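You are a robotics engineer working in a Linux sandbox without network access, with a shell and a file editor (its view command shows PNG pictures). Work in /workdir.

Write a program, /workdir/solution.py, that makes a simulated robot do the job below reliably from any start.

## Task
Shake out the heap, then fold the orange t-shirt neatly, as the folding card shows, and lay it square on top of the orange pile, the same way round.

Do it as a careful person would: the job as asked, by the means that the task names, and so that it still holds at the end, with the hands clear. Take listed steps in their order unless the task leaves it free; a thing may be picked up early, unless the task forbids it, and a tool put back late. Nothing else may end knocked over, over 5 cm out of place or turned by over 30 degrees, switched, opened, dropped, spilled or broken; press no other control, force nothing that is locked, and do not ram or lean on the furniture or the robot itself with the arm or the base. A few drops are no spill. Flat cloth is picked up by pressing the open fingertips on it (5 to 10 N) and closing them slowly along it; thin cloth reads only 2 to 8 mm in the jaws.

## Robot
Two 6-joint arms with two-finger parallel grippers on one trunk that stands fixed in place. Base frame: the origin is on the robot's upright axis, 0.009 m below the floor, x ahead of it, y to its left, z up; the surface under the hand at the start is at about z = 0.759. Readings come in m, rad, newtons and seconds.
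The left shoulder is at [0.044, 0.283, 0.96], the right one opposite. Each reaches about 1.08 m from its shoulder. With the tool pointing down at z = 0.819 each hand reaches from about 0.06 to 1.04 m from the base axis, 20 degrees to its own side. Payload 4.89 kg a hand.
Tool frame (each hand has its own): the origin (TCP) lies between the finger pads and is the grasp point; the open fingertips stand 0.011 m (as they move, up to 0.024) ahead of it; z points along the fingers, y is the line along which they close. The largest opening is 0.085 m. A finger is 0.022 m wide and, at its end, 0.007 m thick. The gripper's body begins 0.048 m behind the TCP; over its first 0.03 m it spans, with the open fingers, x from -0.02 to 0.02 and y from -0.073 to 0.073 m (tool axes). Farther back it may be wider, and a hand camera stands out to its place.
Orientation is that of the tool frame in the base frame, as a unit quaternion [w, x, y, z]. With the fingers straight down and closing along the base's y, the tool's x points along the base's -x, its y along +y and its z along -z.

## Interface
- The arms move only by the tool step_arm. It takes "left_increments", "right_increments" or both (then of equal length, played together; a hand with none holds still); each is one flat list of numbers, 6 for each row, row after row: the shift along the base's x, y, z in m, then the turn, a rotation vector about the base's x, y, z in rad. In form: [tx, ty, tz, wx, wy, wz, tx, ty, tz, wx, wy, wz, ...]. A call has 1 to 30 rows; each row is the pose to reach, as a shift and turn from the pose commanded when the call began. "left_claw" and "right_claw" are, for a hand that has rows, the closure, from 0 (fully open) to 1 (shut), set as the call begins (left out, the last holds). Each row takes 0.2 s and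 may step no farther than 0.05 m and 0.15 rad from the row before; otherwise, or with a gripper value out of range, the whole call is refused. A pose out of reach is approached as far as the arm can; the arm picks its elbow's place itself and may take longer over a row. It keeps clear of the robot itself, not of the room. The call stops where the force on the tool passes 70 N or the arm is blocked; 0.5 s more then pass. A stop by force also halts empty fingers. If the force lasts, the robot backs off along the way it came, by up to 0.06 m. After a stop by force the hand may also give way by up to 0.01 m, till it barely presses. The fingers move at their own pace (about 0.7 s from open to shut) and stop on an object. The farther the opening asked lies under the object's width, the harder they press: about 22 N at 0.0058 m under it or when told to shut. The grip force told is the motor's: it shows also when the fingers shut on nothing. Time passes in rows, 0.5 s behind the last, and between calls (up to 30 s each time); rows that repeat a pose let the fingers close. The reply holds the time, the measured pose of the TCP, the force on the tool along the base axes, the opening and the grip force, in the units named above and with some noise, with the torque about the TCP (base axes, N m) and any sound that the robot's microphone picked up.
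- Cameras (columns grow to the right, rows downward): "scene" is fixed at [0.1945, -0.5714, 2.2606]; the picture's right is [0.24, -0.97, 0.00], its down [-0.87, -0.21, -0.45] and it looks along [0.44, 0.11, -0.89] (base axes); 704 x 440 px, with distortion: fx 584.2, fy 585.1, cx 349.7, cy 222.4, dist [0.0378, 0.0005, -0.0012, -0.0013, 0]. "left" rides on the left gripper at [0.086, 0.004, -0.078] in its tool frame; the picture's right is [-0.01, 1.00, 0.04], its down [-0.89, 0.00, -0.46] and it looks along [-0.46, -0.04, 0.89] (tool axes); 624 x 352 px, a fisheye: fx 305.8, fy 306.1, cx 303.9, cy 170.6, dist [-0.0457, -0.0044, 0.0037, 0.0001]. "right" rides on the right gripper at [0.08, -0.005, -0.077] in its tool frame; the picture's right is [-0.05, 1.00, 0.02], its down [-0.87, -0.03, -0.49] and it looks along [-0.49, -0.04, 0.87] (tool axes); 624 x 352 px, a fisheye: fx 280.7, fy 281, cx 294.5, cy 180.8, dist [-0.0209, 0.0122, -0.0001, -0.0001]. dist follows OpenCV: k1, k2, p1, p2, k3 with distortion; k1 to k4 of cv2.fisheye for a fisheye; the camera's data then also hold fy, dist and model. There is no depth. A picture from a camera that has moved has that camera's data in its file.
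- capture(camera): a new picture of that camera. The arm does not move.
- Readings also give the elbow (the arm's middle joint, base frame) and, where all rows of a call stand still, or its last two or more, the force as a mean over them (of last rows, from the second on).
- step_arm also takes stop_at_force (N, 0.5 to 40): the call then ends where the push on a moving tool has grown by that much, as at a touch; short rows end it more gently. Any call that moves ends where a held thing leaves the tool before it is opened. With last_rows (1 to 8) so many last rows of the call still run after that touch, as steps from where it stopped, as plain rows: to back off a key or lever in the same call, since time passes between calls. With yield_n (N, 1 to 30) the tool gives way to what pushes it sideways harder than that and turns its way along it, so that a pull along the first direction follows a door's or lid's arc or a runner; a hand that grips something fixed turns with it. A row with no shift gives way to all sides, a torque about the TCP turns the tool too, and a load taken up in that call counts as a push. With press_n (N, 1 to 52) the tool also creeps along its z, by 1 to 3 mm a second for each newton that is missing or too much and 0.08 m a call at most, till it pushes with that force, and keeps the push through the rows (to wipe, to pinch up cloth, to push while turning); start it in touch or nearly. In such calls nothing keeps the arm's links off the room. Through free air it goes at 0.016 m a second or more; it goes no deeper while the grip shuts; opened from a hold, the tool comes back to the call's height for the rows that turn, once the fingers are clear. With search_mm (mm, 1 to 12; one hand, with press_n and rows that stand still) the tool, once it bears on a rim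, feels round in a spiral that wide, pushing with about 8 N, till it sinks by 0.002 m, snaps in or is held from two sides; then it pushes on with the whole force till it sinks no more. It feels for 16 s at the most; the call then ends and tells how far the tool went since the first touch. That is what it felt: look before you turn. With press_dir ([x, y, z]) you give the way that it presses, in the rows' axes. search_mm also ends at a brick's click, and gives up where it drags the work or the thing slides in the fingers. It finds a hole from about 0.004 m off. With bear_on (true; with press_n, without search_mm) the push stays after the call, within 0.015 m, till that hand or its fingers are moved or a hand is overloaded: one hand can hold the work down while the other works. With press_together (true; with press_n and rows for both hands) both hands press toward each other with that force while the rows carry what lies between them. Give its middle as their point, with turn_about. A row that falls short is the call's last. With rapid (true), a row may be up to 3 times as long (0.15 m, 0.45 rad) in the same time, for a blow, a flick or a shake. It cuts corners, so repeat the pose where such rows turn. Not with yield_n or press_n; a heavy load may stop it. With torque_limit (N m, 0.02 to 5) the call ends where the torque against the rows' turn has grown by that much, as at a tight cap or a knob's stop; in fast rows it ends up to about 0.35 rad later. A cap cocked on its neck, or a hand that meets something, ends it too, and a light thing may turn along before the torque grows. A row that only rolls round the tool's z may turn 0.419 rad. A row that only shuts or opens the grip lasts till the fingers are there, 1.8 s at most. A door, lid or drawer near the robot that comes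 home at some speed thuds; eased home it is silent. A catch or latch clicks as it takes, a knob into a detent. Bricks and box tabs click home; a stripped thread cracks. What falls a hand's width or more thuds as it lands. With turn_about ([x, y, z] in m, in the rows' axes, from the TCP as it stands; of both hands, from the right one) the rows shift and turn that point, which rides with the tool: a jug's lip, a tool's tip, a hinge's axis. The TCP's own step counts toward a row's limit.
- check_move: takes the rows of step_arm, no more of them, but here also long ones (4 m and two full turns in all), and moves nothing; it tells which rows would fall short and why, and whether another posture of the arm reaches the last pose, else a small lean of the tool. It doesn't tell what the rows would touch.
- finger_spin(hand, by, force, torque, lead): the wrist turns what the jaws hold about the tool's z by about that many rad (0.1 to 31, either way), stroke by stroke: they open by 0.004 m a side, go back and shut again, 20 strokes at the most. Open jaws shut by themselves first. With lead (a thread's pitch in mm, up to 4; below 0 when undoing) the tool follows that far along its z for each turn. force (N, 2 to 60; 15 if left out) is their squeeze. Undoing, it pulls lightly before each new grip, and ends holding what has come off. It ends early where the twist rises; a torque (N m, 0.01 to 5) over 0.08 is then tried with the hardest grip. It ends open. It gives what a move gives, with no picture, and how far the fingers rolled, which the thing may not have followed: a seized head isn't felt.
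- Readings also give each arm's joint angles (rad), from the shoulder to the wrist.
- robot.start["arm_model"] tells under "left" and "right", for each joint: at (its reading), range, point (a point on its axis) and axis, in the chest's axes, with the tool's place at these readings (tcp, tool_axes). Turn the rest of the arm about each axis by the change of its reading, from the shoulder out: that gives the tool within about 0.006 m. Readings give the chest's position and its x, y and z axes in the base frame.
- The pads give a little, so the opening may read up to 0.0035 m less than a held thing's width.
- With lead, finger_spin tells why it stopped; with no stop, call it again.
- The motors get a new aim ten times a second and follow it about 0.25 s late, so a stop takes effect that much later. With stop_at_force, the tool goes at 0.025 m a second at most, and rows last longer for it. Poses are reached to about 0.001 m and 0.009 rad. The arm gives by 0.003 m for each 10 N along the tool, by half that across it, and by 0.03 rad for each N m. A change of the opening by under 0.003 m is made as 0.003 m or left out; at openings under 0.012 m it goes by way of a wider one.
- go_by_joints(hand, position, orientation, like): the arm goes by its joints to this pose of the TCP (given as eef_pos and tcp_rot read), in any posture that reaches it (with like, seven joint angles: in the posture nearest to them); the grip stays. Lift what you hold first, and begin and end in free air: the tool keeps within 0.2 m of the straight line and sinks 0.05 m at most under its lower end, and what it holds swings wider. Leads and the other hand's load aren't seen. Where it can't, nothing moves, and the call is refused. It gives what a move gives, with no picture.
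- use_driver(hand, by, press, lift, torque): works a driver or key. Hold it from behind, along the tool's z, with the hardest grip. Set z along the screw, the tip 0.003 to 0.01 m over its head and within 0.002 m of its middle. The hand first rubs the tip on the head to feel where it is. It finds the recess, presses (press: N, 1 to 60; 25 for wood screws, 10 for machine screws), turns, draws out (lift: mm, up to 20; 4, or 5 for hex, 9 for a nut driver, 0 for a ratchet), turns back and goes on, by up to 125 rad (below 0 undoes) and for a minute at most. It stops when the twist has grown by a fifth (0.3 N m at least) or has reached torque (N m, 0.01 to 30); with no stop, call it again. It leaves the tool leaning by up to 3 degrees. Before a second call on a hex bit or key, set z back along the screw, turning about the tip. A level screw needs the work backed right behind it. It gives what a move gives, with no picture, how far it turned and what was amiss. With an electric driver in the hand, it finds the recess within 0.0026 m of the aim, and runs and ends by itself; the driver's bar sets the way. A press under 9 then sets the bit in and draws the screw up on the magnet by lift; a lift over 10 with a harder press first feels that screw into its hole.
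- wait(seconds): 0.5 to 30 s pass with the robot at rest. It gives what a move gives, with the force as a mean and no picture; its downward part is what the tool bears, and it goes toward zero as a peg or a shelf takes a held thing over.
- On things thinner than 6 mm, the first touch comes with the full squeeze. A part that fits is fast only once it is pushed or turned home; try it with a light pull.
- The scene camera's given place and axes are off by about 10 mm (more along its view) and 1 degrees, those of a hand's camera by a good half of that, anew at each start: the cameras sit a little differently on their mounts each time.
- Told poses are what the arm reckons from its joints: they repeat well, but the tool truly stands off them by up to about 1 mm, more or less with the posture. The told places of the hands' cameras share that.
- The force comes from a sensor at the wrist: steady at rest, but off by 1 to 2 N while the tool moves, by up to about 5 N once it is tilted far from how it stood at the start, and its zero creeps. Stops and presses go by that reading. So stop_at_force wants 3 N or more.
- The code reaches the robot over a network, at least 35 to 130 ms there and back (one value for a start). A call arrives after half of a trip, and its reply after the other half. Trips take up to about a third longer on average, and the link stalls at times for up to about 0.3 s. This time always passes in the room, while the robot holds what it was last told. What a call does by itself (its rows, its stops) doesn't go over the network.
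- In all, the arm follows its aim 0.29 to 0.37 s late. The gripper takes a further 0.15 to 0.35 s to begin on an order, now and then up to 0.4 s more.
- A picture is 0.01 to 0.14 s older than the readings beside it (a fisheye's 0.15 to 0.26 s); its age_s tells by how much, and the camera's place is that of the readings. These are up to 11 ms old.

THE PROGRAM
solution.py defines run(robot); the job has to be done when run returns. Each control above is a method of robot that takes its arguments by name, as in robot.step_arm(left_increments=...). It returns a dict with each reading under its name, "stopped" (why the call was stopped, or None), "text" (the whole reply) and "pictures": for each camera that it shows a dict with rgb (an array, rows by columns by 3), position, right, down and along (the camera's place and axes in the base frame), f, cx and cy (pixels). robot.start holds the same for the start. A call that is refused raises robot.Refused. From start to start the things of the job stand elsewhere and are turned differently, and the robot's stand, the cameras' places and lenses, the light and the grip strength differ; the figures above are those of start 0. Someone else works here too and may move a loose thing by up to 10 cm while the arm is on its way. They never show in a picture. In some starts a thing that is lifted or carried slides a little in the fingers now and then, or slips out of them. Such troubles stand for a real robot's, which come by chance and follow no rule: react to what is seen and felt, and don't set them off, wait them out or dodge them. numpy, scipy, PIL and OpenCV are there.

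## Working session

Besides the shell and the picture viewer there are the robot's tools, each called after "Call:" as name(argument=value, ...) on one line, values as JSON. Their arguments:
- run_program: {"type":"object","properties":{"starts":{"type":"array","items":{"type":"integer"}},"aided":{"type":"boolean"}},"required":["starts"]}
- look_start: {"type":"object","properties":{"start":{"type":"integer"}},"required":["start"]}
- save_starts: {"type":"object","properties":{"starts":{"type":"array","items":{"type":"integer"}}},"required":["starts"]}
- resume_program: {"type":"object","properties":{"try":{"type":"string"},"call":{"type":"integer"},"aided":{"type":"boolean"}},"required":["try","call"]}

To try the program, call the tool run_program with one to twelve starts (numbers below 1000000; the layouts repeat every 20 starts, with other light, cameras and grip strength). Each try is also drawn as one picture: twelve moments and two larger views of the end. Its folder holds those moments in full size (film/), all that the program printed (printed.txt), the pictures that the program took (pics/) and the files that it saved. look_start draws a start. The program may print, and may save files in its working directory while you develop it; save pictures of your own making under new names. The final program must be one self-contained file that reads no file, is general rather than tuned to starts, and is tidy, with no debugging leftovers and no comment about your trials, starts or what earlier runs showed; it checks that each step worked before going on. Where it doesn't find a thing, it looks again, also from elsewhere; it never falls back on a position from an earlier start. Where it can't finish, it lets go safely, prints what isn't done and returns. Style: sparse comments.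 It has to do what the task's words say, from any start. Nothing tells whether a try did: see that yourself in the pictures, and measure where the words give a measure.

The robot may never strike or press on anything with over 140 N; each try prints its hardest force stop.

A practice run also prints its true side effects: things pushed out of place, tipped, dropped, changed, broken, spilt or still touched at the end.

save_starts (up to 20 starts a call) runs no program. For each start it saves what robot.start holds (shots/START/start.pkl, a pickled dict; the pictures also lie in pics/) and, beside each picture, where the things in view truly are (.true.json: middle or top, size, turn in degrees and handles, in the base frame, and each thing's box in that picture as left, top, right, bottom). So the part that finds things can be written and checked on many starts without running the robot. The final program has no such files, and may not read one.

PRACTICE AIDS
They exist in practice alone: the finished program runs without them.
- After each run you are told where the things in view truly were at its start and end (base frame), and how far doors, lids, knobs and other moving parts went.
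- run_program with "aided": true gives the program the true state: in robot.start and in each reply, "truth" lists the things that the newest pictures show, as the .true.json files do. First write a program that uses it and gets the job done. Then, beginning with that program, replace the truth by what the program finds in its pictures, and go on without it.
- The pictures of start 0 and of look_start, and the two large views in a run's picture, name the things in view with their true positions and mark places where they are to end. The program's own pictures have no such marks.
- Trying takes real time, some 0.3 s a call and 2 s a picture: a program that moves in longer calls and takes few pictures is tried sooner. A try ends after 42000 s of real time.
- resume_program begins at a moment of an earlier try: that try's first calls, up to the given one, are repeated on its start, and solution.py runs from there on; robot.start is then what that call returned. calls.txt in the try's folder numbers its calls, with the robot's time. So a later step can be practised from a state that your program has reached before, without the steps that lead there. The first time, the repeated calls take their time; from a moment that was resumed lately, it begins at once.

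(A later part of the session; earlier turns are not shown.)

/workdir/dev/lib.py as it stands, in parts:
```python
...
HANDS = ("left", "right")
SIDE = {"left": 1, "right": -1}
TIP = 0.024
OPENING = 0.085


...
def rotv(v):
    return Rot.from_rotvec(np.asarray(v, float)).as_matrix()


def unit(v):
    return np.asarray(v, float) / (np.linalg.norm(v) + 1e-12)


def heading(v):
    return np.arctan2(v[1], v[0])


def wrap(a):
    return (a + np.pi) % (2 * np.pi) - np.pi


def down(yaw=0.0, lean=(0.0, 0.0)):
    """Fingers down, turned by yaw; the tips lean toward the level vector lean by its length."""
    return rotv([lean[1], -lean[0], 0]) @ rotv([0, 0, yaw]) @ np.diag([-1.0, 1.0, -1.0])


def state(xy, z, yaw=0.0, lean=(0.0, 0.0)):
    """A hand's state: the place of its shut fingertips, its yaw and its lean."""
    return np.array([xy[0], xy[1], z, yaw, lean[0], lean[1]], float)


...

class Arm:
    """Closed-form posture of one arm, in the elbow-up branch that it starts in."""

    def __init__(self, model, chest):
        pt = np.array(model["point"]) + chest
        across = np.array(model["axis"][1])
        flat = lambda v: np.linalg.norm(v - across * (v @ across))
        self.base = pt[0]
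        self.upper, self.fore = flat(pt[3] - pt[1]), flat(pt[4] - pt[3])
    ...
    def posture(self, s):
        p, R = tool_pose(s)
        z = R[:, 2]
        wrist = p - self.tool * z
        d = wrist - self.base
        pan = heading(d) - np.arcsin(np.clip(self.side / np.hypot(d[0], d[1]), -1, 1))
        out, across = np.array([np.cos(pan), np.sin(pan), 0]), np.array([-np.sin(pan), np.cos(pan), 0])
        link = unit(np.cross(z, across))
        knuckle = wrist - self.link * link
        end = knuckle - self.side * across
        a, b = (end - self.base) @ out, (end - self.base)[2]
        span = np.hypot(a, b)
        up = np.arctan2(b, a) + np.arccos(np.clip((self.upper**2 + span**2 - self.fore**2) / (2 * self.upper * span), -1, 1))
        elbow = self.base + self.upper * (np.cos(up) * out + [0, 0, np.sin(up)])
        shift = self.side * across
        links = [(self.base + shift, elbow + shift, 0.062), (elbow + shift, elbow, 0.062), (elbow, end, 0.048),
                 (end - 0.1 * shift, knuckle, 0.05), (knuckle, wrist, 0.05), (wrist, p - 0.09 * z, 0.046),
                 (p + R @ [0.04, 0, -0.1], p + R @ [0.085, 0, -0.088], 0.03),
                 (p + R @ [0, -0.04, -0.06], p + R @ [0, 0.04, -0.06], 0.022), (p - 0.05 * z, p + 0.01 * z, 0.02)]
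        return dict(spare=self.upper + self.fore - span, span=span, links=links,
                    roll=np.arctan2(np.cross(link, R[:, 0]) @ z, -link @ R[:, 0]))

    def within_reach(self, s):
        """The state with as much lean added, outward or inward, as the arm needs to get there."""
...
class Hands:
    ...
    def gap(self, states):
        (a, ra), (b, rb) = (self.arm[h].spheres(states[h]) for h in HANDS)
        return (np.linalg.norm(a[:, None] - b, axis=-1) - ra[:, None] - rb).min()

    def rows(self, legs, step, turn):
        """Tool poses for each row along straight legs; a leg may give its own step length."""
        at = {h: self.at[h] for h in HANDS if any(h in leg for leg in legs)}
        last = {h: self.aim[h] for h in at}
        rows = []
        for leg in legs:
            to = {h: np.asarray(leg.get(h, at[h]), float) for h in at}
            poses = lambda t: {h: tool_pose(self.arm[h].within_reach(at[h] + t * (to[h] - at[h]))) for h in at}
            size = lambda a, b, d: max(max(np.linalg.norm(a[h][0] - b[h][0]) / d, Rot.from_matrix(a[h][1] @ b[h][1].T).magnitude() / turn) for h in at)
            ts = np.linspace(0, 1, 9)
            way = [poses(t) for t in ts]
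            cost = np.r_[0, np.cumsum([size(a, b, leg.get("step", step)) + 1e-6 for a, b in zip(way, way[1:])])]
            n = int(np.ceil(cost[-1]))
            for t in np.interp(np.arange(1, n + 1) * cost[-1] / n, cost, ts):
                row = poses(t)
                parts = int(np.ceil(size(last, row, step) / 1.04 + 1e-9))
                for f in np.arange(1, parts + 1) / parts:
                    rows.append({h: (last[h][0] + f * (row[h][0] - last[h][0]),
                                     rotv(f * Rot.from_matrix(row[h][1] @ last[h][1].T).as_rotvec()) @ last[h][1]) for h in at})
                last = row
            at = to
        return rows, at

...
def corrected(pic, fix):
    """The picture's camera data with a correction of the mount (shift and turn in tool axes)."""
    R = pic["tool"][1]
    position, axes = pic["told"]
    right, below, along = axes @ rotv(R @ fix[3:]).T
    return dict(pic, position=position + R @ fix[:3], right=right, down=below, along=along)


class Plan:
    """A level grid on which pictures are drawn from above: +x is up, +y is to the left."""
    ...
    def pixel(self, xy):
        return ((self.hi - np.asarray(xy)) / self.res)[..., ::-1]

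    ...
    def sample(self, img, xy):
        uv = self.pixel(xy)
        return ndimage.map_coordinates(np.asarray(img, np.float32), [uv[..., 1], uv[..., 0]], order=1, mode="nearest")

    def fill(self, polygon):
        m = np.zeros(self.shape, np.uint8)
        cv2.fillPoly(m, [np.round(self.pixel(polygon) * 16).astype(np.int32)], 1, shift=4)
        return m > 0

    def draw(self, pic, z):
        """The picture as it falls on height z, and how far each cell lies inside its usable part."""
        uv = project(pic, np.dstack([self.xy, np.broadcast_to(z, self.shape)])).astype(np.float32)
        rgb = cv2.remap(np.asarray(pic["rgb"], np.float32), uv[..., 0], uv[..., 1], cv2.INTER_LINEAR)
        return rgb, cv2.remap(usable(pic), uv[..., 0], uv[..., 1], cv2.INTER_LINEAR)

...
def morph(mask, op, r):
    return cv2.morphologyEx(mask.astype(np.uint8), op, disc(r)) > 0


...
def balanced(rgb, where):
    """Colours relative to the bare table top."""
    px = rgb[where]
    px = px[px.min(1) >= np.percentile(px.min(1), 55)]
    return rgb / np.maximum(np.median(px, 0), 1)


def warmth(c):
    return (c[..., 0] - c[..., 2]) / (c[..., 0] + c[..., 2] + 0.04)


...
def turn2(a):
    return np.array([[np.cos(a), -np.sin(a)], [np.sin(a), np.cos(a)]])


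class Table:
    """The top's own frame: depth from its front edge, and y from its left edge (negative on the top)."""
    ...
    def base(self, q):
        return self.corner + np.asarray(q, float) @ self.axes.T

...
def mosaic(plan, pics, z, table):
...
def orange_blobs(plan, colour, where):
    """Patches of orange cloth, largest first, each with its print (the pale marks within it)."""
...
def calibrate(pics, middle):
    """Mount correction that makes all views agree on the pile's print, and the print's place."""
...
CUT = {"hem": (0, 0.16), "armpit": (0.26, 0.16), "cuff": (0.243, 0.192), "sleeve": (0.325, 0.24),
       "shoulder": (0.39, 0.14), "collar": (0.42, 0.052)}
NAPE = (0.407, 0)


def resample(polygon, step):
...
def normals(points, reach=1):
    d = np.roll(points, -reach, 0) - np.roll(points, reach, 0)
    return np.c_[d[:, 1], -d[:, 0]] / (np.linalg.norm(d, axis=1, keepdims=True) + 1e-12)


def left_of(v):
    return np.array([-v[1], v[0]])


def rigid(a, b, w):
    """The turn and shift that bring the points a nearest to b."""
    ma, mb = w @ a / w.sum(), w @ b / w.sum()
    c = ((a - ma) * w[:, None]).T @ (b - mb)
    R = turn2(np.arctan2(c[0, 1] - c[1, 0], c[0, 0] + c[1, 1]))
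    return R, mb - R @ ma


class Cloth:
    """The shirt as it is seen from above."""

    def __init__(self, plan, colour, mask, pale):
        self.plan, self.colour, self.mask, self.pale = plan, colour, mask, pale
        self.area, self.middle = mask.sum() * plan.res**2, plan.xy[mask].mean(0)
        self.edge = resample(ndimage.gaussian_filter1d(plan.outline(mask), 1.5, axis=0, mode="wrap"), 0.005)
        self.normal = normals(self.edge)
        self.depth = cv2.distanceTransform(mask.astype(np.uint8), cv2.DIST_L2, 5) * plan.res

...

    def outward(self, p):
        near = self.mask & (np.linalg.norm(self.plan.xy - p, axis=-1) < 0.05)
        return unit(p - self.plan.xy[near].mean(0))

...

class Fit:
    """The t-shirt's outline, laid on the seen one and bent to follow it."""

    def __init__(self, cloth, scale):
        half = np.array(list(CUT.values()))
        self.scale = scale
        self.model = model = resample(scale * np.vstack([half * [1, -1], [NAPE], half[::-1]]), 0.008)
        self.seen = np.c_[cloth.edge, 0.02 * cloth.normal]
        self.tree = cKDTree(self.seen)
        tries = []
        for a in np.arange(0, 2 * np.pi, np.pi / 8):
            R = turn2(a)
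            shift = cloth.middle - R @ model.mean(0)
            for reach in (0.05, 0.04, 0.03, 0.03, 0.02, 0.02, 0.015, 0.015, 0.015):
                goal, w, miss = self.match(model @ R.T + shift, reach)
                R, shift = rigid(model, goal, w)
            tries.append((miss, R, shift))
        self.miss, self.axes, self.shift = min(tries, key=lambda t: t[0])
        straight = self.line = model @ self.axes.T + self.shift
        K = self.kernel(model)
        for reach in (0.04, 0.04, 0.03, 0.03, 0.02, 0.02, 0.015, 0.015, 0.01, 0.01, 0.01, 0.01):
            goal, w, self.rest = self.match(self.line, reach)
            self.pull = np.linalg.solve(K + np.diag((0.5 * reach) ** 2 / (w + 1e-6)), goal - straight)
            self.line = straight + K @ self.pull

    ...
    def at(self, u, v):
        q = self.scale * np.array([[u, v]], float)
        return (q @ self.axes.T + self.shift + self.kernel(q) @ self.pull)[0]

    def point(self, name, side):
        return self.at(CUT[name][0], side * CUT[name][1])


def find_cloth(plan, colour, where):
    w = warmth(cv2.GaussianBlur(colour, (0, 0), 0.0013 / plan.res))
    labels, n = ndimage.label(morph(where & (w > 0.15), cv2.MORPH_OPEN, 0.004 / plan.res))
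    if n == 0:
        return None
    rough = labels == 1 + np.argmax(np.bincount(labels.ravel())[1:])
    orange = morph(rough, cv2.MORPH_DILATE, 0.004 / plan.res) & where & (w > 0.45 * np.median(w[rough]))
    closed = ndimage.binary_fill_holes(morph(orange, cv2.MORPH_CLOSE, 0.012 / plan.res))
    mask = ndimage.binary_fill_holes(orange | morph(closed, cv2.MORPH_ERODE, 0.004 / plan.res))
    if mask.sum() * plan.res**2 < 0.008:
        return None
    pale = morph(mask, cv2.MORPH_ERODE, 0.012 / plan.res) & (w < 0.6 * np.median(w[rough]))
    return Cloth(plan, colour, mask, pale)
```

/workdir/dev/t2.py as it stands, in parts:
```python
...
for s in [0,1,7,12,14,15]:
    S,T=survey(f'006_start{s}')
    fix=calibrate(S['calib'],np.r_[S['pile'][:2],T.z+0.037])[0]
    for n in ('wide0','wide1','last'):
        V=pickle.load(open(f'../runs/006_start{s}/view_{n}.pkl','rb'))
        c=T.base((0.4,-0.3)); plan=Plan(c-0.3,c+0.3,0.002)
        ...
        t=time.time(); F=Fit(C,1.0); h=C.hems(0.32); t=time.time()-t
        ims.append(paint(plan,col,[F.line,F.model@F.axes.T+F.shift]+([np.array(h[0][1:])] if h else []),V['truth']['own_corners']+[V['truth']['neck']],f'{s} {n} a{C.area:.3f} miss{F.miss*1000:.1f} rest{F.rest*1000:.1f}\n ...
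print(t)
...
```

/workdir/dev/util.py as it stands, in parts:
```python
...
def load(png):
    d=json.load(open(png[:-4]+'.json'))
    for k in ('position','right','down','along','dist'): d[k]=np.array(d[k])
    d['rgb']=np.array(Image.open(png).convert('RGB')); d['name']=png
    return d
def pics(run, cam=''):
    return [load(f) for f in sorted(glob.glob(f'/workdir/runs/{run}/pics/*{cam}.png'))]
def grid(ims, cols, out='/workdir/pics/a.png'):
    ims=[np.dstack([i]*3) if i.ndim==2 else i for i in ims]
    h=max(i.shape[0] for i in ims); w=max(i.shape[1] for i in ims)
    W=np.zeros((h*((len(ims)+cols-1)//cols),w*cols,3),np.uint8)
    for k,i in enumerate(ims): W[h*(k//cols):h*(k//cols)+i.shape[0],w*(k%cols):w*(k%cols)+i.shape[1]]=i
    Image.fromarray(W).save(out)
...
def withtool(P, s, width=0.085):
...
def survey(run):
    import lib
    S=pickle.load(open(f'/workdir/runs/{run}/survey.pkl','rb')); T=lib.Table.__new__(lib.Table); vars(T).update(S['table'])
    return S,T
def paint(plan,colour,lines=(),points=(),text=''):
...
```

```bash
cd /workdir/dev && cat > t3.py <<'E'
from util import *
from lib import *
ims=[];ims2=[];ims3=[]
for s in [0,1,7,12,14,15]:
    S,T=survey(f'006_start{s}')
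    fix=calibrate(S['calib'],np.r_[S['pile'][:2],T.z+0.037])[0]
    for n,L in (('heap',ims),('line',ims2)):
        V=pickle.load(open(f'../runs/006_start{s}/view_{n}.pkl','rb'))
        c=np.array(V['truth']['centre'][:2]); r=0.15 if n=='heap' else 0.3; plan=Plan(c-r,c+r,r/150)
        col,seen=mosaic(plan,[corrected(p,fix) for p in V['pics']],T.z+0.004,T)
        im=paint(plan,col,[],[],f'{s} {n}')
        for p,t in zip(V['truth']['own_corners']+[V['truth']['neck']],['H0','H1','S2','S3','N']):
            u=tuple(int(v) for v in plan.pixel(p[:2])); cv2.circle(im,u,2,(0,0,255),-1); cv2.putText(im,t,u,0,0.4,(0,0,255),1)
        L.append(im)
    c=S['pile'][:2]; plan=Plan(c-0.15,c+0.15,0.001)
    col,seen=mosaic(plan,[corrected(S['calib'][1],fix)],T.z+0.033,T)
    ims3.append(paint(plan,col))
grid(ims+ims2+ims3,6)
E
python3 t3.py; python3 - <<'E'
import pickle
s=pickle.load(open('/workdir/shots/0/start.pkl','rb')); print(s['arm_model']['right']['range'], s['arm_model']['right']['at'])
E
for s in 0 1 7 12 14 15; do grep -A1 -m1 "== shaken" /workdir/runs/006_start$s/notes.txt | tail -1; done
```

```text
[[-2.96706, 2.96706], [-1.65806, 1.95477], [0.0, 0.0], [0.03491, 2.86234], [-1.15192, 4.76475], [-2.96706, 2.96706], [-3.05433, 3.05433]] [0.00192, 0.33004, 0.0, 1.43676, 1.76732, 1.57045, 0.0014]
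     own [[0.504, -0.105, 1.029], [0.55, -0.001, 0.863], [0.547, -0.049, 0.87], [0.542, -0.055, 1.287]] neck [0.485, -0.111, 1.069] open 0.11 top 1.303
     own [[0.435, -0.166, 1.03], [0.566, -0.155, 0.861], [0.506, -0.16, 0.872], [0.508, -0.159, 1.293]] neck [0.423, -0.153, 1.078] open 0.13 top 1.305
     own [[0.579, -0.099, 0.96], [0.581, -0.203, 0.801], [0.593, -0.14, 0.817], [0.572, -0.139, 1.283]] neck [0.542, -0.064, 1.041] open 0.11 top 1.286
     own [[0.485, -0.037, 1.031], [0.51, 0.076, 0.882], [0.505, 0.024, 0.903], [0.52, -0.003, 1.285]] neck [0.464, -0.049, 1.104] open 0.13 top 1.298
     own [[0.506, -0.225, 1.032], [0.56, -0.333, 0.868], [0.519, -0.279, 0.885], [0.521, -0.278, 1.284]] neck [0.535, -0.209, 1.083] open 0.12 top 1.291
     own [[0.532, 0.037, 0.818], [0.56, -0.102, 0.974], [0.535, -0.003, 1.285], [0.606, -0.032, 0.841]] neck [0.553, 0.057, 1.073] open 0.12 top 1.297
```

View /workdir/pics/a.png

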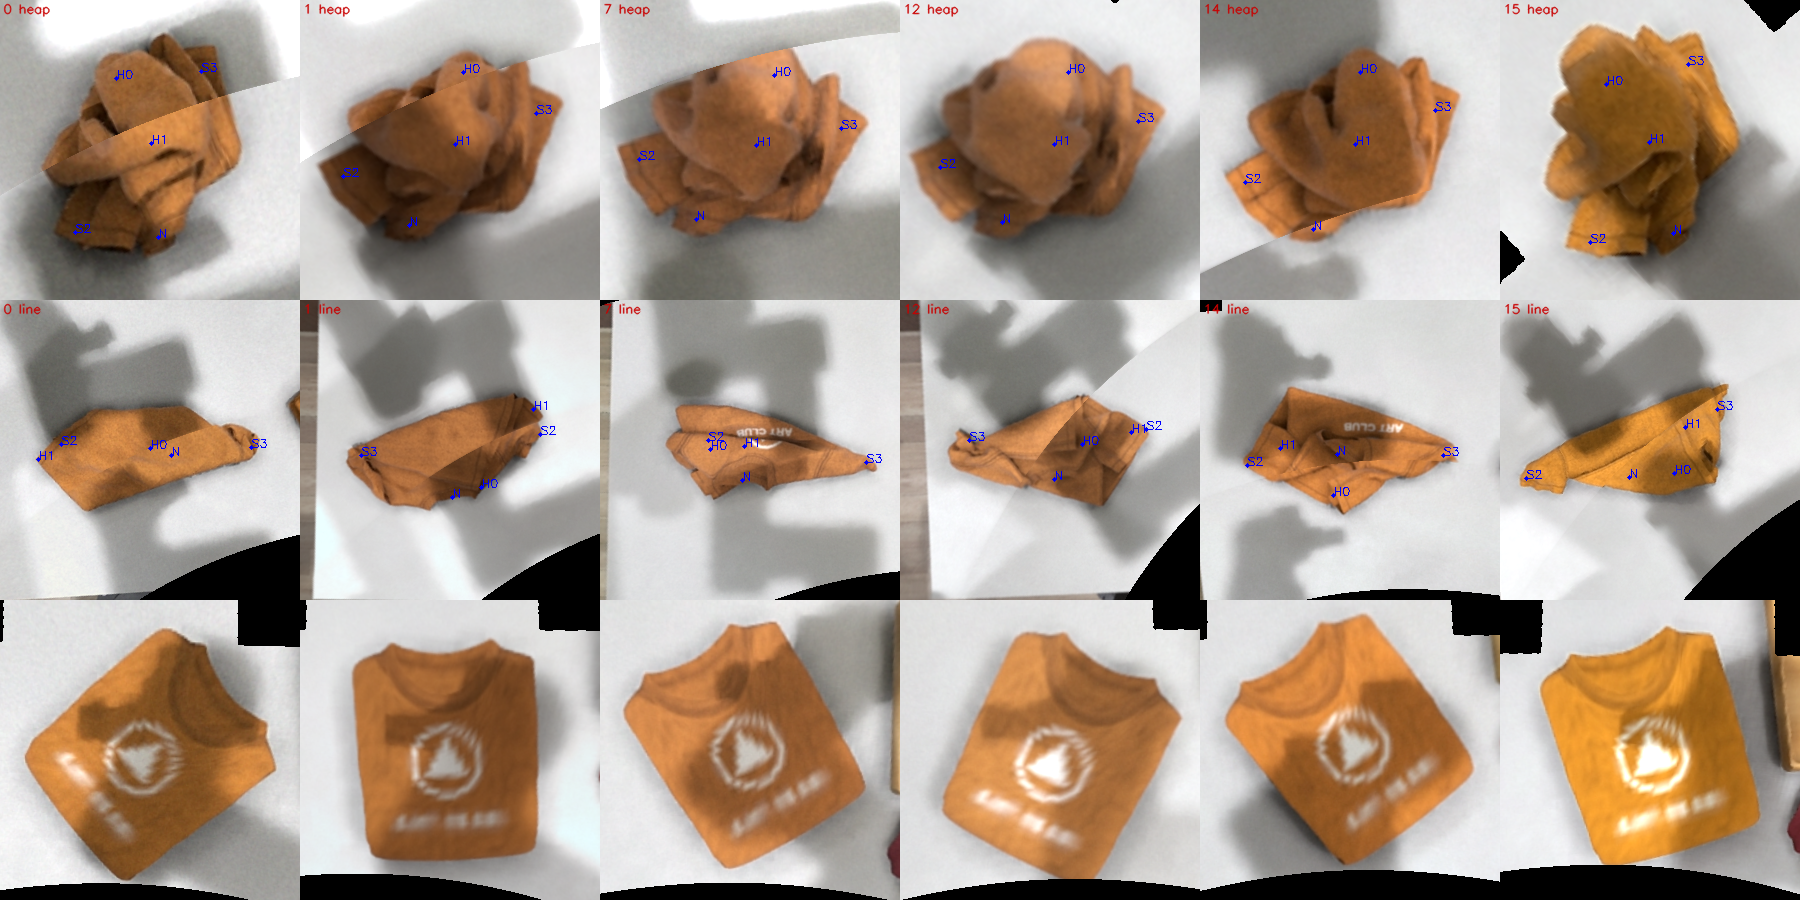

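```bash
cd /workdir/dev && python3 - <<'E'
import re
s=open('mot.py').read()
s=s.replace('''        return dict(spare=self.upper + self.fore - span, span=span, links=links,
                    roll=np.arctan2(np.cross(link, R[:, 0]) @ z, -link @ R[:, 0]))
''','''        roll = pan - s[3] + wrap(np.arctan2(cross(link, R[:, 0]) @ z, -link @ R[:, 0]) * ROLL - pan + s[3])
        return dict(spare=self.upper + self.fore - span, span=span, links=links, roll=roll)
''')
s=s.replace("link = unit(np.cross(z, across))","link = unit(cross(z, across))")
s=s.replace('''def heading(v):''','''def cross(a, b):
    return np.array([a[1] * b[2] - a[2] * b[1], a[2] * b[0] - a[0] * b[2], a[0] * b[1] - a[1] * b[0]])


def heading(v):''')
s=s.replace("    return Rot.from_rotvec(np.asarray(v, float)).as_matrix()","    return cv2.Rodrigues(np.array(v, float))[0]")
s=s.replace("TIP = 0.024\n","TIP = 0.024\nROLL = 1\n")
open('mot.py','w').write(s)
E
cat cam.py mot.py see.py pile.py shape.py > lib.py; python3 - <<'E'
from lib import *
import pickle,time
class R: start=pickle.load(open('../shots/0/start.pkl','rb'))
H=Hands(R)
print(H.arm['left'].posture(H.at['left'])['roll'], R.start['left_joint angles'] if 'left_joint angles' in R.start else list(R.start), vars(H.arm['left']), vars(H.arm['right']))
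t=time.time()
for i in range(1000): H.arm['left'].posture(H.at['left'])
print(time.time()-t); t=time.time()
for i in range(1000): H.gap(H.at)
print(time.time()-t)
E
```

```text
0.11942868355288 [0.12, -0.016, 0.0, 1.869, 1.855, 1.571, 0.12] {'base': array([0.0601, 0.42  , 0.9602]), 'upper': np.float64(0.42504647688271274), 'fore': np.float64(0.391980878400282), 'side': np.float64(-0.133967), 'link': np.float64(0.0999891052081071), 'tool': np.float64(0.24203342)} {'base': array([ 0.0601, -0.42  ,  0.9602]), 'upper': np.float64(0.4250410145934427), 'fore': np.float64(0.3920174729099469), 'side': np.float64(0.13400820000000002), 'link': np.float64(0.0999501860919434), 'tool': np.float64(0.24205016999999998)}
0.05605721473693848
0.3445453643798828
```

```bash
cd /workdir/dev && python3 - <<'E'
s=open('mot.py').read()
s=s.replace(" * ROLL - pan"," - pan").replace("ROLL = 1\n","")
s=s.replace('''class Arm:''','''def moved(s, xy=(0.0, 0.0), z=0.0):
    return s + np.r_[xy, z, 0, 0, 0]


def dip(s, opening):
    """How far the lowest corner of the fingers lies under the point between their tips."""
    R = down(s[3], s[4:])
    return (opening / 2 + 0.007) * abs(R[2, 1]) + 0.011 * abs(R[2, 0])


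class Arm:''')
s=s.replace('''    def rows(self, legs, step, turn):''','''    def least_gap(self, legs):
        at, gaps = self.at, [1.0]
        for leg in legs:
            to = {**at, **leg}
            gaps += [self.gap({h: self.arm[h].within_reach(at[h] + t * (to[h] - at[h])) for h in HANDS}) for t in np.linspace(0.125, 1, 8)]
            at = to
        return min(gaps)

    def rows(self, legs, step, turn):''')
open('mot.py','w').write(s)

s=open('shape.py').read()
i=s.index('def find_cloth')
s=s[:i]+'''    def follow(self, cloth, part):
        """Move along with the given part of the outline."""
        tree = cKDTree(np.c_[cloth.edge, 0.02 * cloth.normal])
        for reach in (0.03, 0.02, 0.015, 0.01, 0.01, 0.006, 0.006, 0.006, 0.006):
            d, j = tree.query(np.c_[self.line, 0.02 * normals(self.line)][part])
            R, shift = rigid(self.line[part], cloth.edge[j], 1 / (1 + (d / reach) ** 2) ** 2)
            self.line, self.pull = self.line @ R.T + shift, self.pull @ R.T
            self.axes, self.shift = R @ self.axes, R @ self.shift + shift
        return np.median(d)


class Box:
    """The rectangle of a folded garment: u runs from the middle of its foot toward the collar."""

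    def __init__(self, cloth, toward):
        n, a = normals(cloth.edge, 3), heading(toward)
        a += np.angle(np.exp(4j * (heading(n.T) - a)).mean()) / 4
        self.angle, self.axes = a, turn2(a)
        q, n = cloth.edge @ self.axes, n @ self.axes
        rim = lambda k, s: np.median(q[s * n[:, k] >= min(0.9, (s * n[:, k]).max()), k])
        lo, hi = np.array([rim(0, -1), rim(1, -1)]), np.array([rim(0, 1), rim(1, 1)])
        self.origin = self.axes @ [lo[0], (lo[1] + hi[1]) / 2]
        self.length, self.width = hi - lo
        self.middle, self.edge = self.at(self.length / 2, 0), cloth.edge
        self.excess = np.maximum(lo - q, q - hi).max()
        self.fill = cloth.area / (self.length * self.width)

    def at(self, u, v):
        return self.origin + self.axes @ [u, v]


def find_cloth(plan, pics, z, table, where):
    """The largest patch that is cloth in every picture that shows it."""
    top = table.inside(plan.xy) > 0.003
    w = np.full(plan.shape, np.inf)
    for pic in pics:
        rgb, inside = plan.draw(pic, z)
        if (top & (inside > 3)).sum() > 200:
            warm = warmth(cv2.GaussianBlur(balanced(rgb, top & (inside > 3)), (0, 0), 0.0013 / plan.res))
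            w = np.where(inside > 3, np.minimum(w, warm), w)
    seen = np.isfinite(w)
    w = np.where(seen & top & where, w, 0)
    labels, n = ndimage.label(morph(w > 0.15, cv2.MORPH_OPEN, 0.004 / plan.res))
    if n == 0:
        return None
    rough = labels == 1 + np.argmax(np.bincount(labels.ravel())[1:])
    orange = morph(rough, cv2.MORPH_DILATE, 0.004 / plan.res) & (w > 0.42 * np.median(w[rough]))
    closed = ndimage.binary_fill_holes(morph(orange, cv2.MORPH_CLOSE, 0.012 / plan.res))
    mask = ndimage.binary_fill_holes(orange | morph(closed, cv2.MORPH_ERODE, 0.004 / plan.res))
    if mask.sum() * plan.res**2 < 0.008:
        return None
    pale = morph(mask, cv2.MORPH_ERODE, 0.012 / plan.res) & seen & (w < 0.55 * np.median(w[rough]))
    return Cloth(plan, mask, pale, mask & morph(~seen, cv2.MORPH_DILATE, 2))
'''
s=s.replace('''        return self.at(CUT[name][0], side * CUT[name][1])


    def follow''','''        return self.at(CUT[name][0], side * CUT[name][1])

    def follow''')
s=s.replace('''    def __init__(self, plan, colour, mask, pale):
        self.plan, self.colour, self.mask, self.pale = plan, colour, mask, pale
''','''    def __init__(self, plan, mask, pale, cut_off):
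        self.plan, self.mask, self.pale, self.cut_off = plan, mask, pale, plan.xy[cut_off]
        self.print = pale.sum() * plan.res**2
''')
i=s.index('    def outward(self, p):'); j=s.index('class Fit')
s=s[:i]+'''    def spot(self, target, closing, reach):
        """The place nearest to the target at which both pads, reach to either side, rest on cloth."""
        xy = self.plan.xy[self.depth > 0.006]
        pads = [a * reach * closing + b * 0.011 * left_of(closing) for a in (-1, 1) for b in (-1, 0, 1)]
        off = sum(self.plan.sample(self.mask, xy + pad) < 0.5 for pad in pads)
        return xy[np.argmin(np.linalg.norm(xy - target, axis=1) + 0.006 * off)]

    def ends(self):
        e = self.edge
        return e[list(np.unravel_index(np.linalg.norm(e[:, None] - e, axis=-1).argmax(), (len(e), len(e))))]

    def tips(self):
        """The corners of the largest quadrangle in the outline."""
        hull = cv2.convexHull(self.edge.astype(np.float32))[:, 0].astype(float)
        d = hull[:, None] - hull
        area = d[:, :, None, 0] * d[:, None, :, 1] - d[:, :, None, 1] * d[:, None, :, 0]
        i, j = np.unravel_index((area.max(2) - area.min(2)).argmax(), area.shape[:2])
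        return hull[[i, area[i, j].argmax(), j, area[i, j].argmin()]]


'''+s[j:]
s=s.replace('''        half = np.array(list(CUT.values()))
        self.scale = scale
        self.model = model = resample(scale * np.vstack([half * [1, -1], [NAPE], half[::-1]]), 0.008)
''','''        self.scale = scale
        self.model = model = resample(scale * OUTLINE, 0.008)
''')
s=s.replace('''NAPE = (0.407, 0)
''','''OUTLINE = np.array([(u, -v) for u, v in CUT.values()] + [(0.407, 0)] + list(CUT.values())[::-1])
''')
open('shape.py','w').write(s)
E
cat > reach.py <<'E'


class Reach:
    """Shares paths between the hands so that the arms get along them with the least strain."""

    def __init__(self, hands, table):
        self.hands, self.table = hands, table

    def grip(self, xy, height, inward, lean=0.0):
        """A state with the jaws closing along inward, and the fingers leaning that way."""
        return state(xy, self.table.z + height, heading(inward) - np.pi / 2, lean * np.asarray(inward))

    def strain(self, h, s):
        arm = self.hands.arm[h]
        real = arm.within_reach(s)
        q = arm.posture(real)
        forced, height = np.linalg.norm(real[4:] - s[4:]), s[2] - self.table.z
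        if height < 0.002:
            cost = 6 * abs(real[4:] @ [-np.sin(s[3]), np.cos(s[3])]) + 2 * forced
        elif height < 0.07:
            cost = 0.6 * forced**2
        else:
            cost = max(0, np.linalg.norm(real[4:]) - 0.7)
        lowest = min(min(a[2], b[2]) - r for a, b, r in q["links"][:-2])
        limits = self.table.z + 0.01 - lowest, 0.01 - q["spare"], 0.17 - q["span"], 0.3 * (abs(q["roll"]) - 2.9)
        return cost + 30 * sum(max(0, v) for v in limits)

    def alone(self, h, way, camera=(-1.0, 0.0)):
        """The path with its yaw turned by the half turns that suit this hand: (strain, path)."""
        options = []
        for k in range(-3, 4):
            turned = np.array(way) + [0, 0, 0, k * np.pi, 0, 0]
            if abs(turned[:, 3].mean() - heading(turned[:, :2].mean(0) - self.hands.arm[h].base[:2])) < np.pi:
                facing = np.array([np.cos(turned[0, 3]), np.sin(turned[0, 3])]) @ camera
                options.append((sum(self.strain(h, s) for s in turned) + 0.1 * (facing + np.linalg.norm(camera)), turned))
        return min(options, key=lambda o: o[0])

    def together(self, left, right):
        """Legs for both hands, leaning apart as far as the arms need: (strain, legs)."""
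        H = self.hands
        across = unit(left[0][:2] - right[0][:2])
        near = 30 if np.linalg.norm(left[0][:2] - right[0][:2]) < 0.2 else 1
        own = {h: self.alone(h, way, near * SIDE[h] * across) for h, way in zip(HANDS, (left, right))}
        total, legs = own["left"][0] + own["right"][0], []
        for a, b in zip(own["left"][1], own["right"][1]):
            tilt, best = np.r_[0, 0, 0, 0, unit(a[:2] - b[:2])], None
            for apart in (0, 0.08, 0.16, 0.24, 0.32):
                leg = {"left": a - apart * tilt, "right": b + apart * tilt}
                lack = max(0, 0.025 - H.gap({h: H.arm[h].within_reach(leg[h]) for h in HANDS}))
                if best is None or 0.5 * apart + 30 * lack < best[0]:
                    best = 0.5 * apart + 30 * lack, leg
                if lack == 0:
                    break
            total += best[0]
            legs.append(best[1])
        return total, legs

    def share(self, one, other):
        return min(self.together(one, other), self.together(other, one), key=lambda o: o[0])

    def flip(self, point, inward, line, floor, lean):
        """The path that takes an edge over the line (a point and a direction) to its mirror image."""
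        across = left_of(line[1])
        distance = (line[0] - point) @ across
        turn = wrap(heading(2 * (inward @ across) * across - inward) - heading(inward))
        way = []
        for t in np.linspace(0, 1, 5):
            height = 0.75 * abs(distance) * (1 - abs(2 * t - 1) ** 1.5) + floor * t
            s = self.grip(point + 2 * t * distance * across, height, inward)
            way.append(s + np.r_[0, 0, 0, t * turn, -lean * t**2 * turn2(t * turn) @ inward])
        return way


class Bed:
    """A place to lay the shirt: u from its hem, v across; with way -1 the hands change sides."""

    def __init__(self, reach, origin, angle, way):
        self.reach, self.origin, self.axes, self.way = reach, origin, turn2(angle), way

    def at(self, u, v):
        return self.origin + self.axes @ [u, v]

    def held(self, u, height, half, lean=0.0):
        return [self.reach.grip(self.at(u, SIDE[h] * self.way * half), height, self.axes[:, 0], lean) for h in HANDS]

    def strain(self, limit):
        """Strain of laying the shirt here and of folding it, counted until it passes the limit."""
        R, (up, across) = self.reach, self.axes.T
        lay = [self.held(0.47, 0.42, 0.14), self.held(0.2, 0.17, 0.14), self.held(0.02, 0.015, 0.14, LEAN)]
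        if self.way > 0:
            lay += [self.held(0.02, 0.08, 0.22), self.held(0.28, 0, 0.14)]
        total = R.together(*zip(*lay))[0]
        folds = [[((0.02, s * 0.135), -s * across, (self.at(0, s * 0.085), up)),
                  ((0.32, s * 0.21), -s * across, (self.at(0, s * 0.085), up))] for s in (1, -1)]
        folds.append([((0.025, s * 0.05), up, (self.at(0.2, 0), across)) for s in (1, -1)])
        for grips in folds:
            if total < limit:
                total += R.share(*(R.flip(self.at(*p), inward, line, 0.015, LEAN)[::2] for p, inward, line in grips))[0]
        return total


def choose_bed(reach, way, pile):
    T, best = reach.table, (np.inf, None)
    for turn in np.radians([0, -15, 15, -30, 30, -45, 45]):
        for depth in (0.38, 0.34, 0.42, 0.3, 0.46, 0.26):
            for side in (-0.32, -0.27, -0.37):
                a = T.angle + turn + (np.pi if way < 0 else 0)
                bed = Bed(reach, T.base((depth, side)) - turn2(a) @ [0.21, 0], a, way)
                outline = resample(OUTLINE, 0.03) @ bed.axes.T + bed.origin
                room = min(T.inside(outline).min(), cKDTree(pile.edge).query(outline)[0].min() - 0.04, T.depth - 0.08 - T.own(outline)[:, 0].max())
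                cost = 0.2 * abs(turn) + 400 * max(0, 0.06 - room) ** 2
                if cost < best[0]:
                    cost += bed.strain(best[0] - cost)
                    best = min(best, (cost, bed), key=lambda b: b[0])
    return best
E
cat cam.py mot.py see.py pile.py shape.py reach.py > lib.py; echo "LEAN=0.6" >> lib.py; cat > t4.py <<'E'
from util import *
from lib import *
import time
np.set_printoptions(precision=3,suppress=True,linewidth=200)
for s in [0,1,7,12,14,15]:
    S,T=survey(f'006_start{s}')
    fix,zp,_=calibrate(S['calib'],np.r_[S['pile'][:2],T.z+0.037])
    c=S['pile'][:2]; plan=Plan(c-0.17,c+0.17,0.001)
    C=find_cloth(plan,[corrected(S['calib'][i],fix) for i in (1,2,6)],zp-0.005,T,morph(plan.fill(S['outline']),cv2.MORPH_DILATE,20))
    B=Box(C,C.middle-plan.xy[C.pale].mean(0))
    print(s,'pile',B.origin,round(np.degrees(B.angle),1),np.array([B.length,B.width,B.excess,B.fill,C.print*1000,C.area]),np.degrees(heading(C.middle-plan.xy[C.pale].mean(0))).round(),np.linalg.norm(C.middle-plan.xy[C.pale].mean(0)).round(3))
for s in [14,18,7,2,0,6,1,4,16,15,8,12]:
    class R: start=pickle.load(open(f'../shots/{s}/start.pkl','rb'))
    H=Hands(R)
    P=[q for q in withtool(pics(f'005_start{s}')[3:],s) if q['camera']!='scene']; T=Table(P,0.75)
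    plan = Plan((0.15, -1.1), (1.15, 0.6), 0.004)
    colour, seen = mosaic(plan, P, T.z + 0.03, T)
    b=max(orange_blobs(plan, colour, seen & (T.inside(plan.xy) > 0.01)),key=lambda b:b['print'])
    class pile: edge=plan.outline(b['mask'])
    out=[]
    t=time.time()
    for way in (1,-1):
        c,bed=choose_bed(Reach(H,T),way,pile)
        out+=[round(float(c),2),T.own(bed.at(0.21,0)),round(np.degrees(heading(bed.axes[:,0])-T.angle))]
    print(s,T.corner,b['middle'],*out,round(time.time()-t,1))
E
python3 t4.py
```

```text
0 pile [ 0.578 -0.487] -51.1 [0.209 0.178 0.007 0.981 5.342 0.036] -58.0 0.031
1 pile [ 0.332 -0.511] 2.5 [0.209 0.176 0.008 0.993 5.048 0.037] -3.0 0.028
7 pile [ 0.49  -0.746] 30.5 [0.208 0.176 0.007 0.988 4.537 0.036] 26.0 0.027
12 pile [ 0.357 -0.306] -26.8 [0.213 0.179 0.008 0.991 5.699 0.038] -32.0 0.03
14 pile [ 0.425 -0.887] 37.3 [0.205 0.172 0.007 0.99  5.236 0.035] 35.0 0.027
15 pile [ 0.497 -0.41 ] 16.5 [0.208 0.174 0.008 0.994 5.455 0.036] 11.0 0.028
14 [ 0.193 -0.116] [ 0.498 -0.826] 9.06 [ 0.38 -0.27] -45 9.03 [ 0.3  -0.27] 150 14.6
18 [ 0.289 -0.031] [ 0.611 -0.757] 2.97 [ 0.3  -0.27] -30 5.57 [ 0.26 -0.27] 165 9.3
7 [0.27  0.059] [ 0.575 -0.698] 1.16 [ 0.34 -0.27] 0 1.29 [ 0.26 -0.27] 180 4.0
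2 [0.212 0.088] [ 0.544 -0.653] 0.73 [ 0.3  -0.27] -15 0.96 [ 0.3  -0.32] 165 3.1
0 [0.235 0.133] [ 0.644 -0.571] 0.71 [ 0.38 -0.27] -15 0.66 [ 0.3  -0.32] 165 2.4
6 [0.24  0.152] [ 0.438 -0.626] 0.61 [ 0.3  -0.27] -15 0.67 [ 0.3  -0.32] 165 3.4
1 [0.224 0.244] [ 0.439 -0.51 ] 0.64 [ 0.3  -0.32] -15 0.52 [ 0.3  -0.32] 180 3.0
4 [0.212 0.345] [ 0.379 -0.441] 0.52 [ 0.34 -0.32] 0 0.52 [ 0.34 -0.32] 180 3.2
16 [0.202 0.355] [ 0.58  -0.386] 0.53 [ 0.38 -0.37] 0 0.52 [ 0.3  -0.37] -180 2.7
15 [0.195 0.362] [ 0.597 -0.379] 0.54 [ 0.38 -0.37] 0 0.52 [ 0.3  -0.37] -180 2.7
8 [0.202 0.368] [ 0.415 -0.387] 0.52 [ 0.34 -0.37] 0 0.52 [ 0.3  -0.32] -180 2.8
12 [0.192 0.387] [ 0.46  -0.345] 0.52 [ 0.34 -0.37] 0 0.55 [ 0.38 -0.32] -180 2.8
```

```bash
cd /workdir/dev && cat > t5.py <<'E'
from util import *
from lib import *
import time
np.set_printoptions(precision=2,suppress=True,linewidth=200)
for s in [14,18]:
    class R0: start=pickle.load(open(f'../shots/{s}/start.pkl','rb'))
    H=Hands(R0)
    P=[q for q in withtool(pics(f'005_start{s}')[3:],s) if q['camera']!='scene']; T=Table(P,0.75)
    R=Reach(H,T)
    for turn in (0,-15,-30,-45,-60,-75,-90):
      res=[]
      for depth in (0.26,0.3,0.34,0.38,0.42):
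        for side in (-0.23,-0.27,-0.31):
            a=T.angle+np.radians(turn); b=Bed(R,T.base((depth, side)) - turn2(a) @ [0.21, 0], a, 1); up,across=b.axes.T
            outline = resample(OUTLINE, 0.03) @ b.axes.T + b.origin
            room=T.inside(outline).min()
            if room<0.005: continue
            c=[R.together(*zip(f))[0] for f in [b.held(0.47, 0.42, 0.14), b.held(0.2, 0.17, 0.14), b.held(0.02, 0.015, 0.14, LEAN),b.held(0.02, 0.08, 0.22), b.held(0.28, 0, 0.14)]]
            folds = [[((0.02, s * 0.135), -s * across, (b.at(0, s * 0.085), up)),((0.32, s * 0.21), -s * across, (b.at(0, s * 0.085), up))] for s in (1, -1)]
            folds.append([((0.025, s * 0.05), up, (b.at(0.2, 0), across)) for s in (1, -1)])
            for grips in folds:
                W=[R.flip(b.at(*p), inward, line, 0.015, LEAN)[::2] for p, inward, line in grips]
                c.append(R.share(*W)[0])
            res.append((sum(c),depth,side,round(room,3),np.array(c)))
      print(s,turn,*min(res,key=lambda r:r[0])[1:])
E
python3 t5.py
```

```text
14 0 0.38 -0.27 0.038 [0.22 0.2  0.29 0.2  0.2  0.39 2.65 7.15]
14 -15 0.38 -0.23 0.024 [0.41 0.2  0.35 0.2  0.2  0.2  0.2  0.51]
14 -30 0.34 -0.27 0.033 [1.27 0.2  0.22 0.2  0.3  0.44 0.68 0.82]
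14 -45 0.3 -0.27 0.017 [ 1.86 -0.    0.13  0.2   0.6   0.51  0.99  0.89]
14 -60 0.26 -0.27 0.016 [2.61 0.2  0.21 0.2  1.3  0.28 0.36 8.4 ]
14 -75 0.26 -0.27 0.03 [3.44 0.2  0.2  0.2  2.34 0.2  0.52 7.93]
14 -90 0.3 -0.23 0.02 [3.27 0.2  0.2  0.2  2.54 0.21 1.37 5.05]
18 0 0.26 -0.27 0.038 [0.2  0.2  0.39 0.2  0.2  0.2  0.2  7.05]
18 -15 0.26 -0.23 0.016 [0.02 0.   0.19 0.2  0.   0.2  0.2  0.33]
18 -30 0.3 -0.27 0.033 [ 1.27 -0.    0.06  0.    0.07  0.2   0.2   0.78]
18 -45 0.3 -0.27 0.017 [2.74 0.2  0.2  0.2  1.44 0.2  0.2  7.74]
18 -60 0.26 -0.27 0.016 [2.86 0.2  0.2  0.2  1.65 0.2  0.2  7.66]
18 -75 0.26 -0.27 0.03 [3.36 0.2  0.2  0.2  2.47 0.2  0.2  7.44]
18 -90 0.26 -0.23 0.02 [2.44 0.2  0.2  0.2  1.94 0.2  0.57 7.15]
```

```bash
cd /workdir/dev && python3 - <<'E'
from util import *
from lib import *
np.set_printoptions(precision=2,suppress=True,linewidth=200)
s=18
class R0: start=pickle.load(open(f'../shots/{s}/start.pkl','rb'))
H=Hands(R0)
P=[q for q in withtool(pics(f'005_start{s}')[3:],s) if q['camera']!='scene']; T=Table(P,0.75)
R=Reach(H,T); a=T.angle
b=Bed(R,T.base((0.26,-0.27)) - turn2(a) @ [0.21, 0], a, 1)
f=b.held(0.2,0.17,0.14); print(f); print(R.together(*zip(f)))
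for h,st in zip(HANDS,f):
    for k in (-1,0,1,2):
        q=st+[0,0,0,k*np.pi,0,0]; print(h,q,R.strain(h,q),H.arm[h].posture(q)['roll'])
    print(R.alone(h,[st],SIDE[h]*np.array([0,1.])))
E
```

```text
[array([ 0.54, -0.16,  0.92, -1.55,  0.  ,  0.  ]), array([ 0.55, -0.44,  0.92, -1.55,  0.  ,  0.  ])]
(np.float64(0.19999999999928575), [{'left': array([ 0.54, -0.16,  0.92, -1.55,  0.  ,  0.  ]), 'right': array([ 0.55, -0.44,  0.92, -1.55,  0.  ,  0.  ])}])
left [ 0.54 -0.16  0.92 -4.69  0.    0.  ] 0 2.284418259180254
left [ 0.54 -0.16  0.92 -1.55  0.    0.  ] 0 -0.8571743944095387
left [ 0.54 -0.16  0.92  1.59  0.    0.  ] 9.888903431993993 -3.9987670479993325
left [ 0.54 -0.16  0.92  4.73  0.    0.  ] 38.16323731430214 -7.140359701589126
(np.float64(1.5230484360873043e-05), array([[ 0.54, -0.16,  0.92, -1.55,  0.  ,  0.  ]]))
right [ 0.55 -0.44  0.92 -4.69  0.    0.  ] 0 1.9015060519334988
right [ 0.55 -0.44  0.92 -1.55  0.    0.  ] 0 -1.2400866016562948
right [ 0.55 -0.44  0.92  1.59  0.    0.  ] 13.335113297214788 -4.3816792552460875
right [ 0.55 -0.44  0.92  4.73  0.    0.  ] 41.60944717952294 -7.5232719088358815
(np.float64(0.19998476951563915), array([[ 0.55, -0.44,  0.92, -1.55,  0.  ,  0.  ]]))
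```

```bash
cd /workdir/dev && python3 - <<'E'
s=open('mot.py').read()
s=s.replace("roll = pan - s[3] + wrap(np.arctan2(cross(link, R[:, 0]) @ z, -link @ R[:, 0]) - pan + s[3])","roll = s[3] - pan + wrap(np.arctan2(cross(link, R[:, 0]) @ z, -link @ R[:, 0]) - s[3] + pan)")
open('mot.py','w').write(s)
s=open('reach.py').read()
s=s.replace("for side in (-0.32, -0.27, -0.37):","for side in (-0.32, -0.28, -0.36, -0.24):")
s=s.replace("cKDTree(pile.edge).query(outline)[0].min() - 0.04, T.depth - 0.08","cKDTree(pile.edge).query(outline)[0].min() - 0.05, T.depth - 0.1")
s=s.replace("400 * max(0, 0.06 - room) ** 2","800 * max(0, 0.05 - room) ** 2")
s=s.replace("[0, -15, 15, -30, 30, -45, 45]","[0, -10, 10, -20, 20, -30, 30]")
s="\n\nLEAN = 0.6\n"+s
open('reach.py','w').write(s)
E
cat > mklib.sh <<'E'
cd /workdir/dev; cat cam.py mot.py see.py pile.py shape.py reach.py > lib.py
E
sh mklib.sh; python3 t4.py | tail -12; python3 t5.py
```

```text
14 [ 0.193 -0.116] [ 0.498 -0.826] 1.42 [ 0.34 -0.24] -10 7.61 [ 0.26 -0.24] 170 10.5
18 [ 0.289 -0.031] [ 0.611 -0.757] 1.07 [ 0.26 -0.28] 0 4.58 [ 0.26 -0.24] -170 7.6
7 [0.27  0.059] [ 0.575 -0.698] 0.74 [ 0.26 -0.28] 0 1.0 [ 0.26 -0.28] 180 4.6
2 [0.212 0.088] [ 0.544 -0.653] 0.6 [ 0.34 -0.28] 0 0.54 [ 0.3  -0.28] 180 3.9
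0 [0.235 0.133] [ 0.644 -0.571] 0.42 [ 0.34 -0.28] 0 0.35 [ 0.26 -0.28] -160 2.7
6 [0.24  0.152] [ 0.438 -0.626] 0.43 [ 0.34 -0.28] 0 0.37 [ 0.26 -0.28] -160 5.1
1 [0.224 0.244] [ 0.439 -0.51 ] 0.19 [ 0.3  -0.32] 0 0.13 [ 0.3  -0.32] 180 3.3
4 [0.212 0.345] [ 0.379 -0.441] 0.16 [ 0.34 -0.28] 0 0.13 [ 0.34 -0.32] 180 4.2
16 [0.202 0.355] [ 0.58  -0.386] 0.18 [ 0.3  -0.36] 10 0.13 [ 0.3  -0.36] -180 4.1
15 [0.195 0.362] [ 0.597 -0.379] 0.18 [ 0.3  -0.36] 10 0.13 [ 0.26 -0.32] -180 4.1
8 [0.202 0.368] [ 0.415 -0.387] 0.17 [ 0.34 -0.36] 10 0.13 [ 0.3  -0.32] -180 3.3
12 [0.192 0.387] [ 0.46  -0.345] 0.19 [ 0.34 -0.36] -10 0.21 [ 0.3  -0.32] 170 3.7
14 0 0.34 -0.27 0.038 [-0.   -0.    0.18 -0.   -0.    0.53  2.31  0.34]
14 -15 0.38 -0.23 0.024 [ 0.21 -0.    0.15 -0.   -0.    0.2   0.2   0.51]
14 -30 0.34 -0.27 0.033 [ 1.07  0.    0.22 -0.    0.1   0.44  0.68  0.82]
14 -45 0.3 -0.27 0.017 [ 1.86 -0.    0.13  0.    0.6   0.51  0.99  0.89]
14 -60 0.26 -0.27 0.016 [ 2.41  0.    0.01 -0.    1.1   0.28  0.36  0.92]
14 -75 0.26 -0.27 0.03 [ 3.24 -0.    0.    0.    2.14  0.01  0.33  1.29]
14 -90 0.3 -0.23 0.02 [ 3.07  0.   -0.    0.    2.34  0.01  1.17  0.99]
18 0 0.26 -0.27 0.038 [-0.   -0.    0.19  0.   -0.    0.2   0.2   0.25]
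18 -15 0.26 -0.23 0.016 [0.02 0.   0.19 0.   0.   0.2  0.2  0.33]
18 -30 0.3 -0.27 0.033 [ 1.27 -0.    0.06  0.    0.07  0.2   0.2   0.78]
18 -45 0.3 -0.27 0.017 [ 2.54 -0.   -0.    0.    1.24  0.01  0.01  1.12]
18 -60 0.26 -0.27 0.016 [ 2.66  0.   -0.    0.    1.45  0.01  0.01  0.87]
18 -75 0.26 -0.27 0.03 [ 3.16 -0.   -0.    0.    2.27  0.01  0.01  0.99]
18 -90 0.26 -0.23 0.02 [ 2.24 -0.   -0.    0.    1.74  0.01  0.38  0.82]
```

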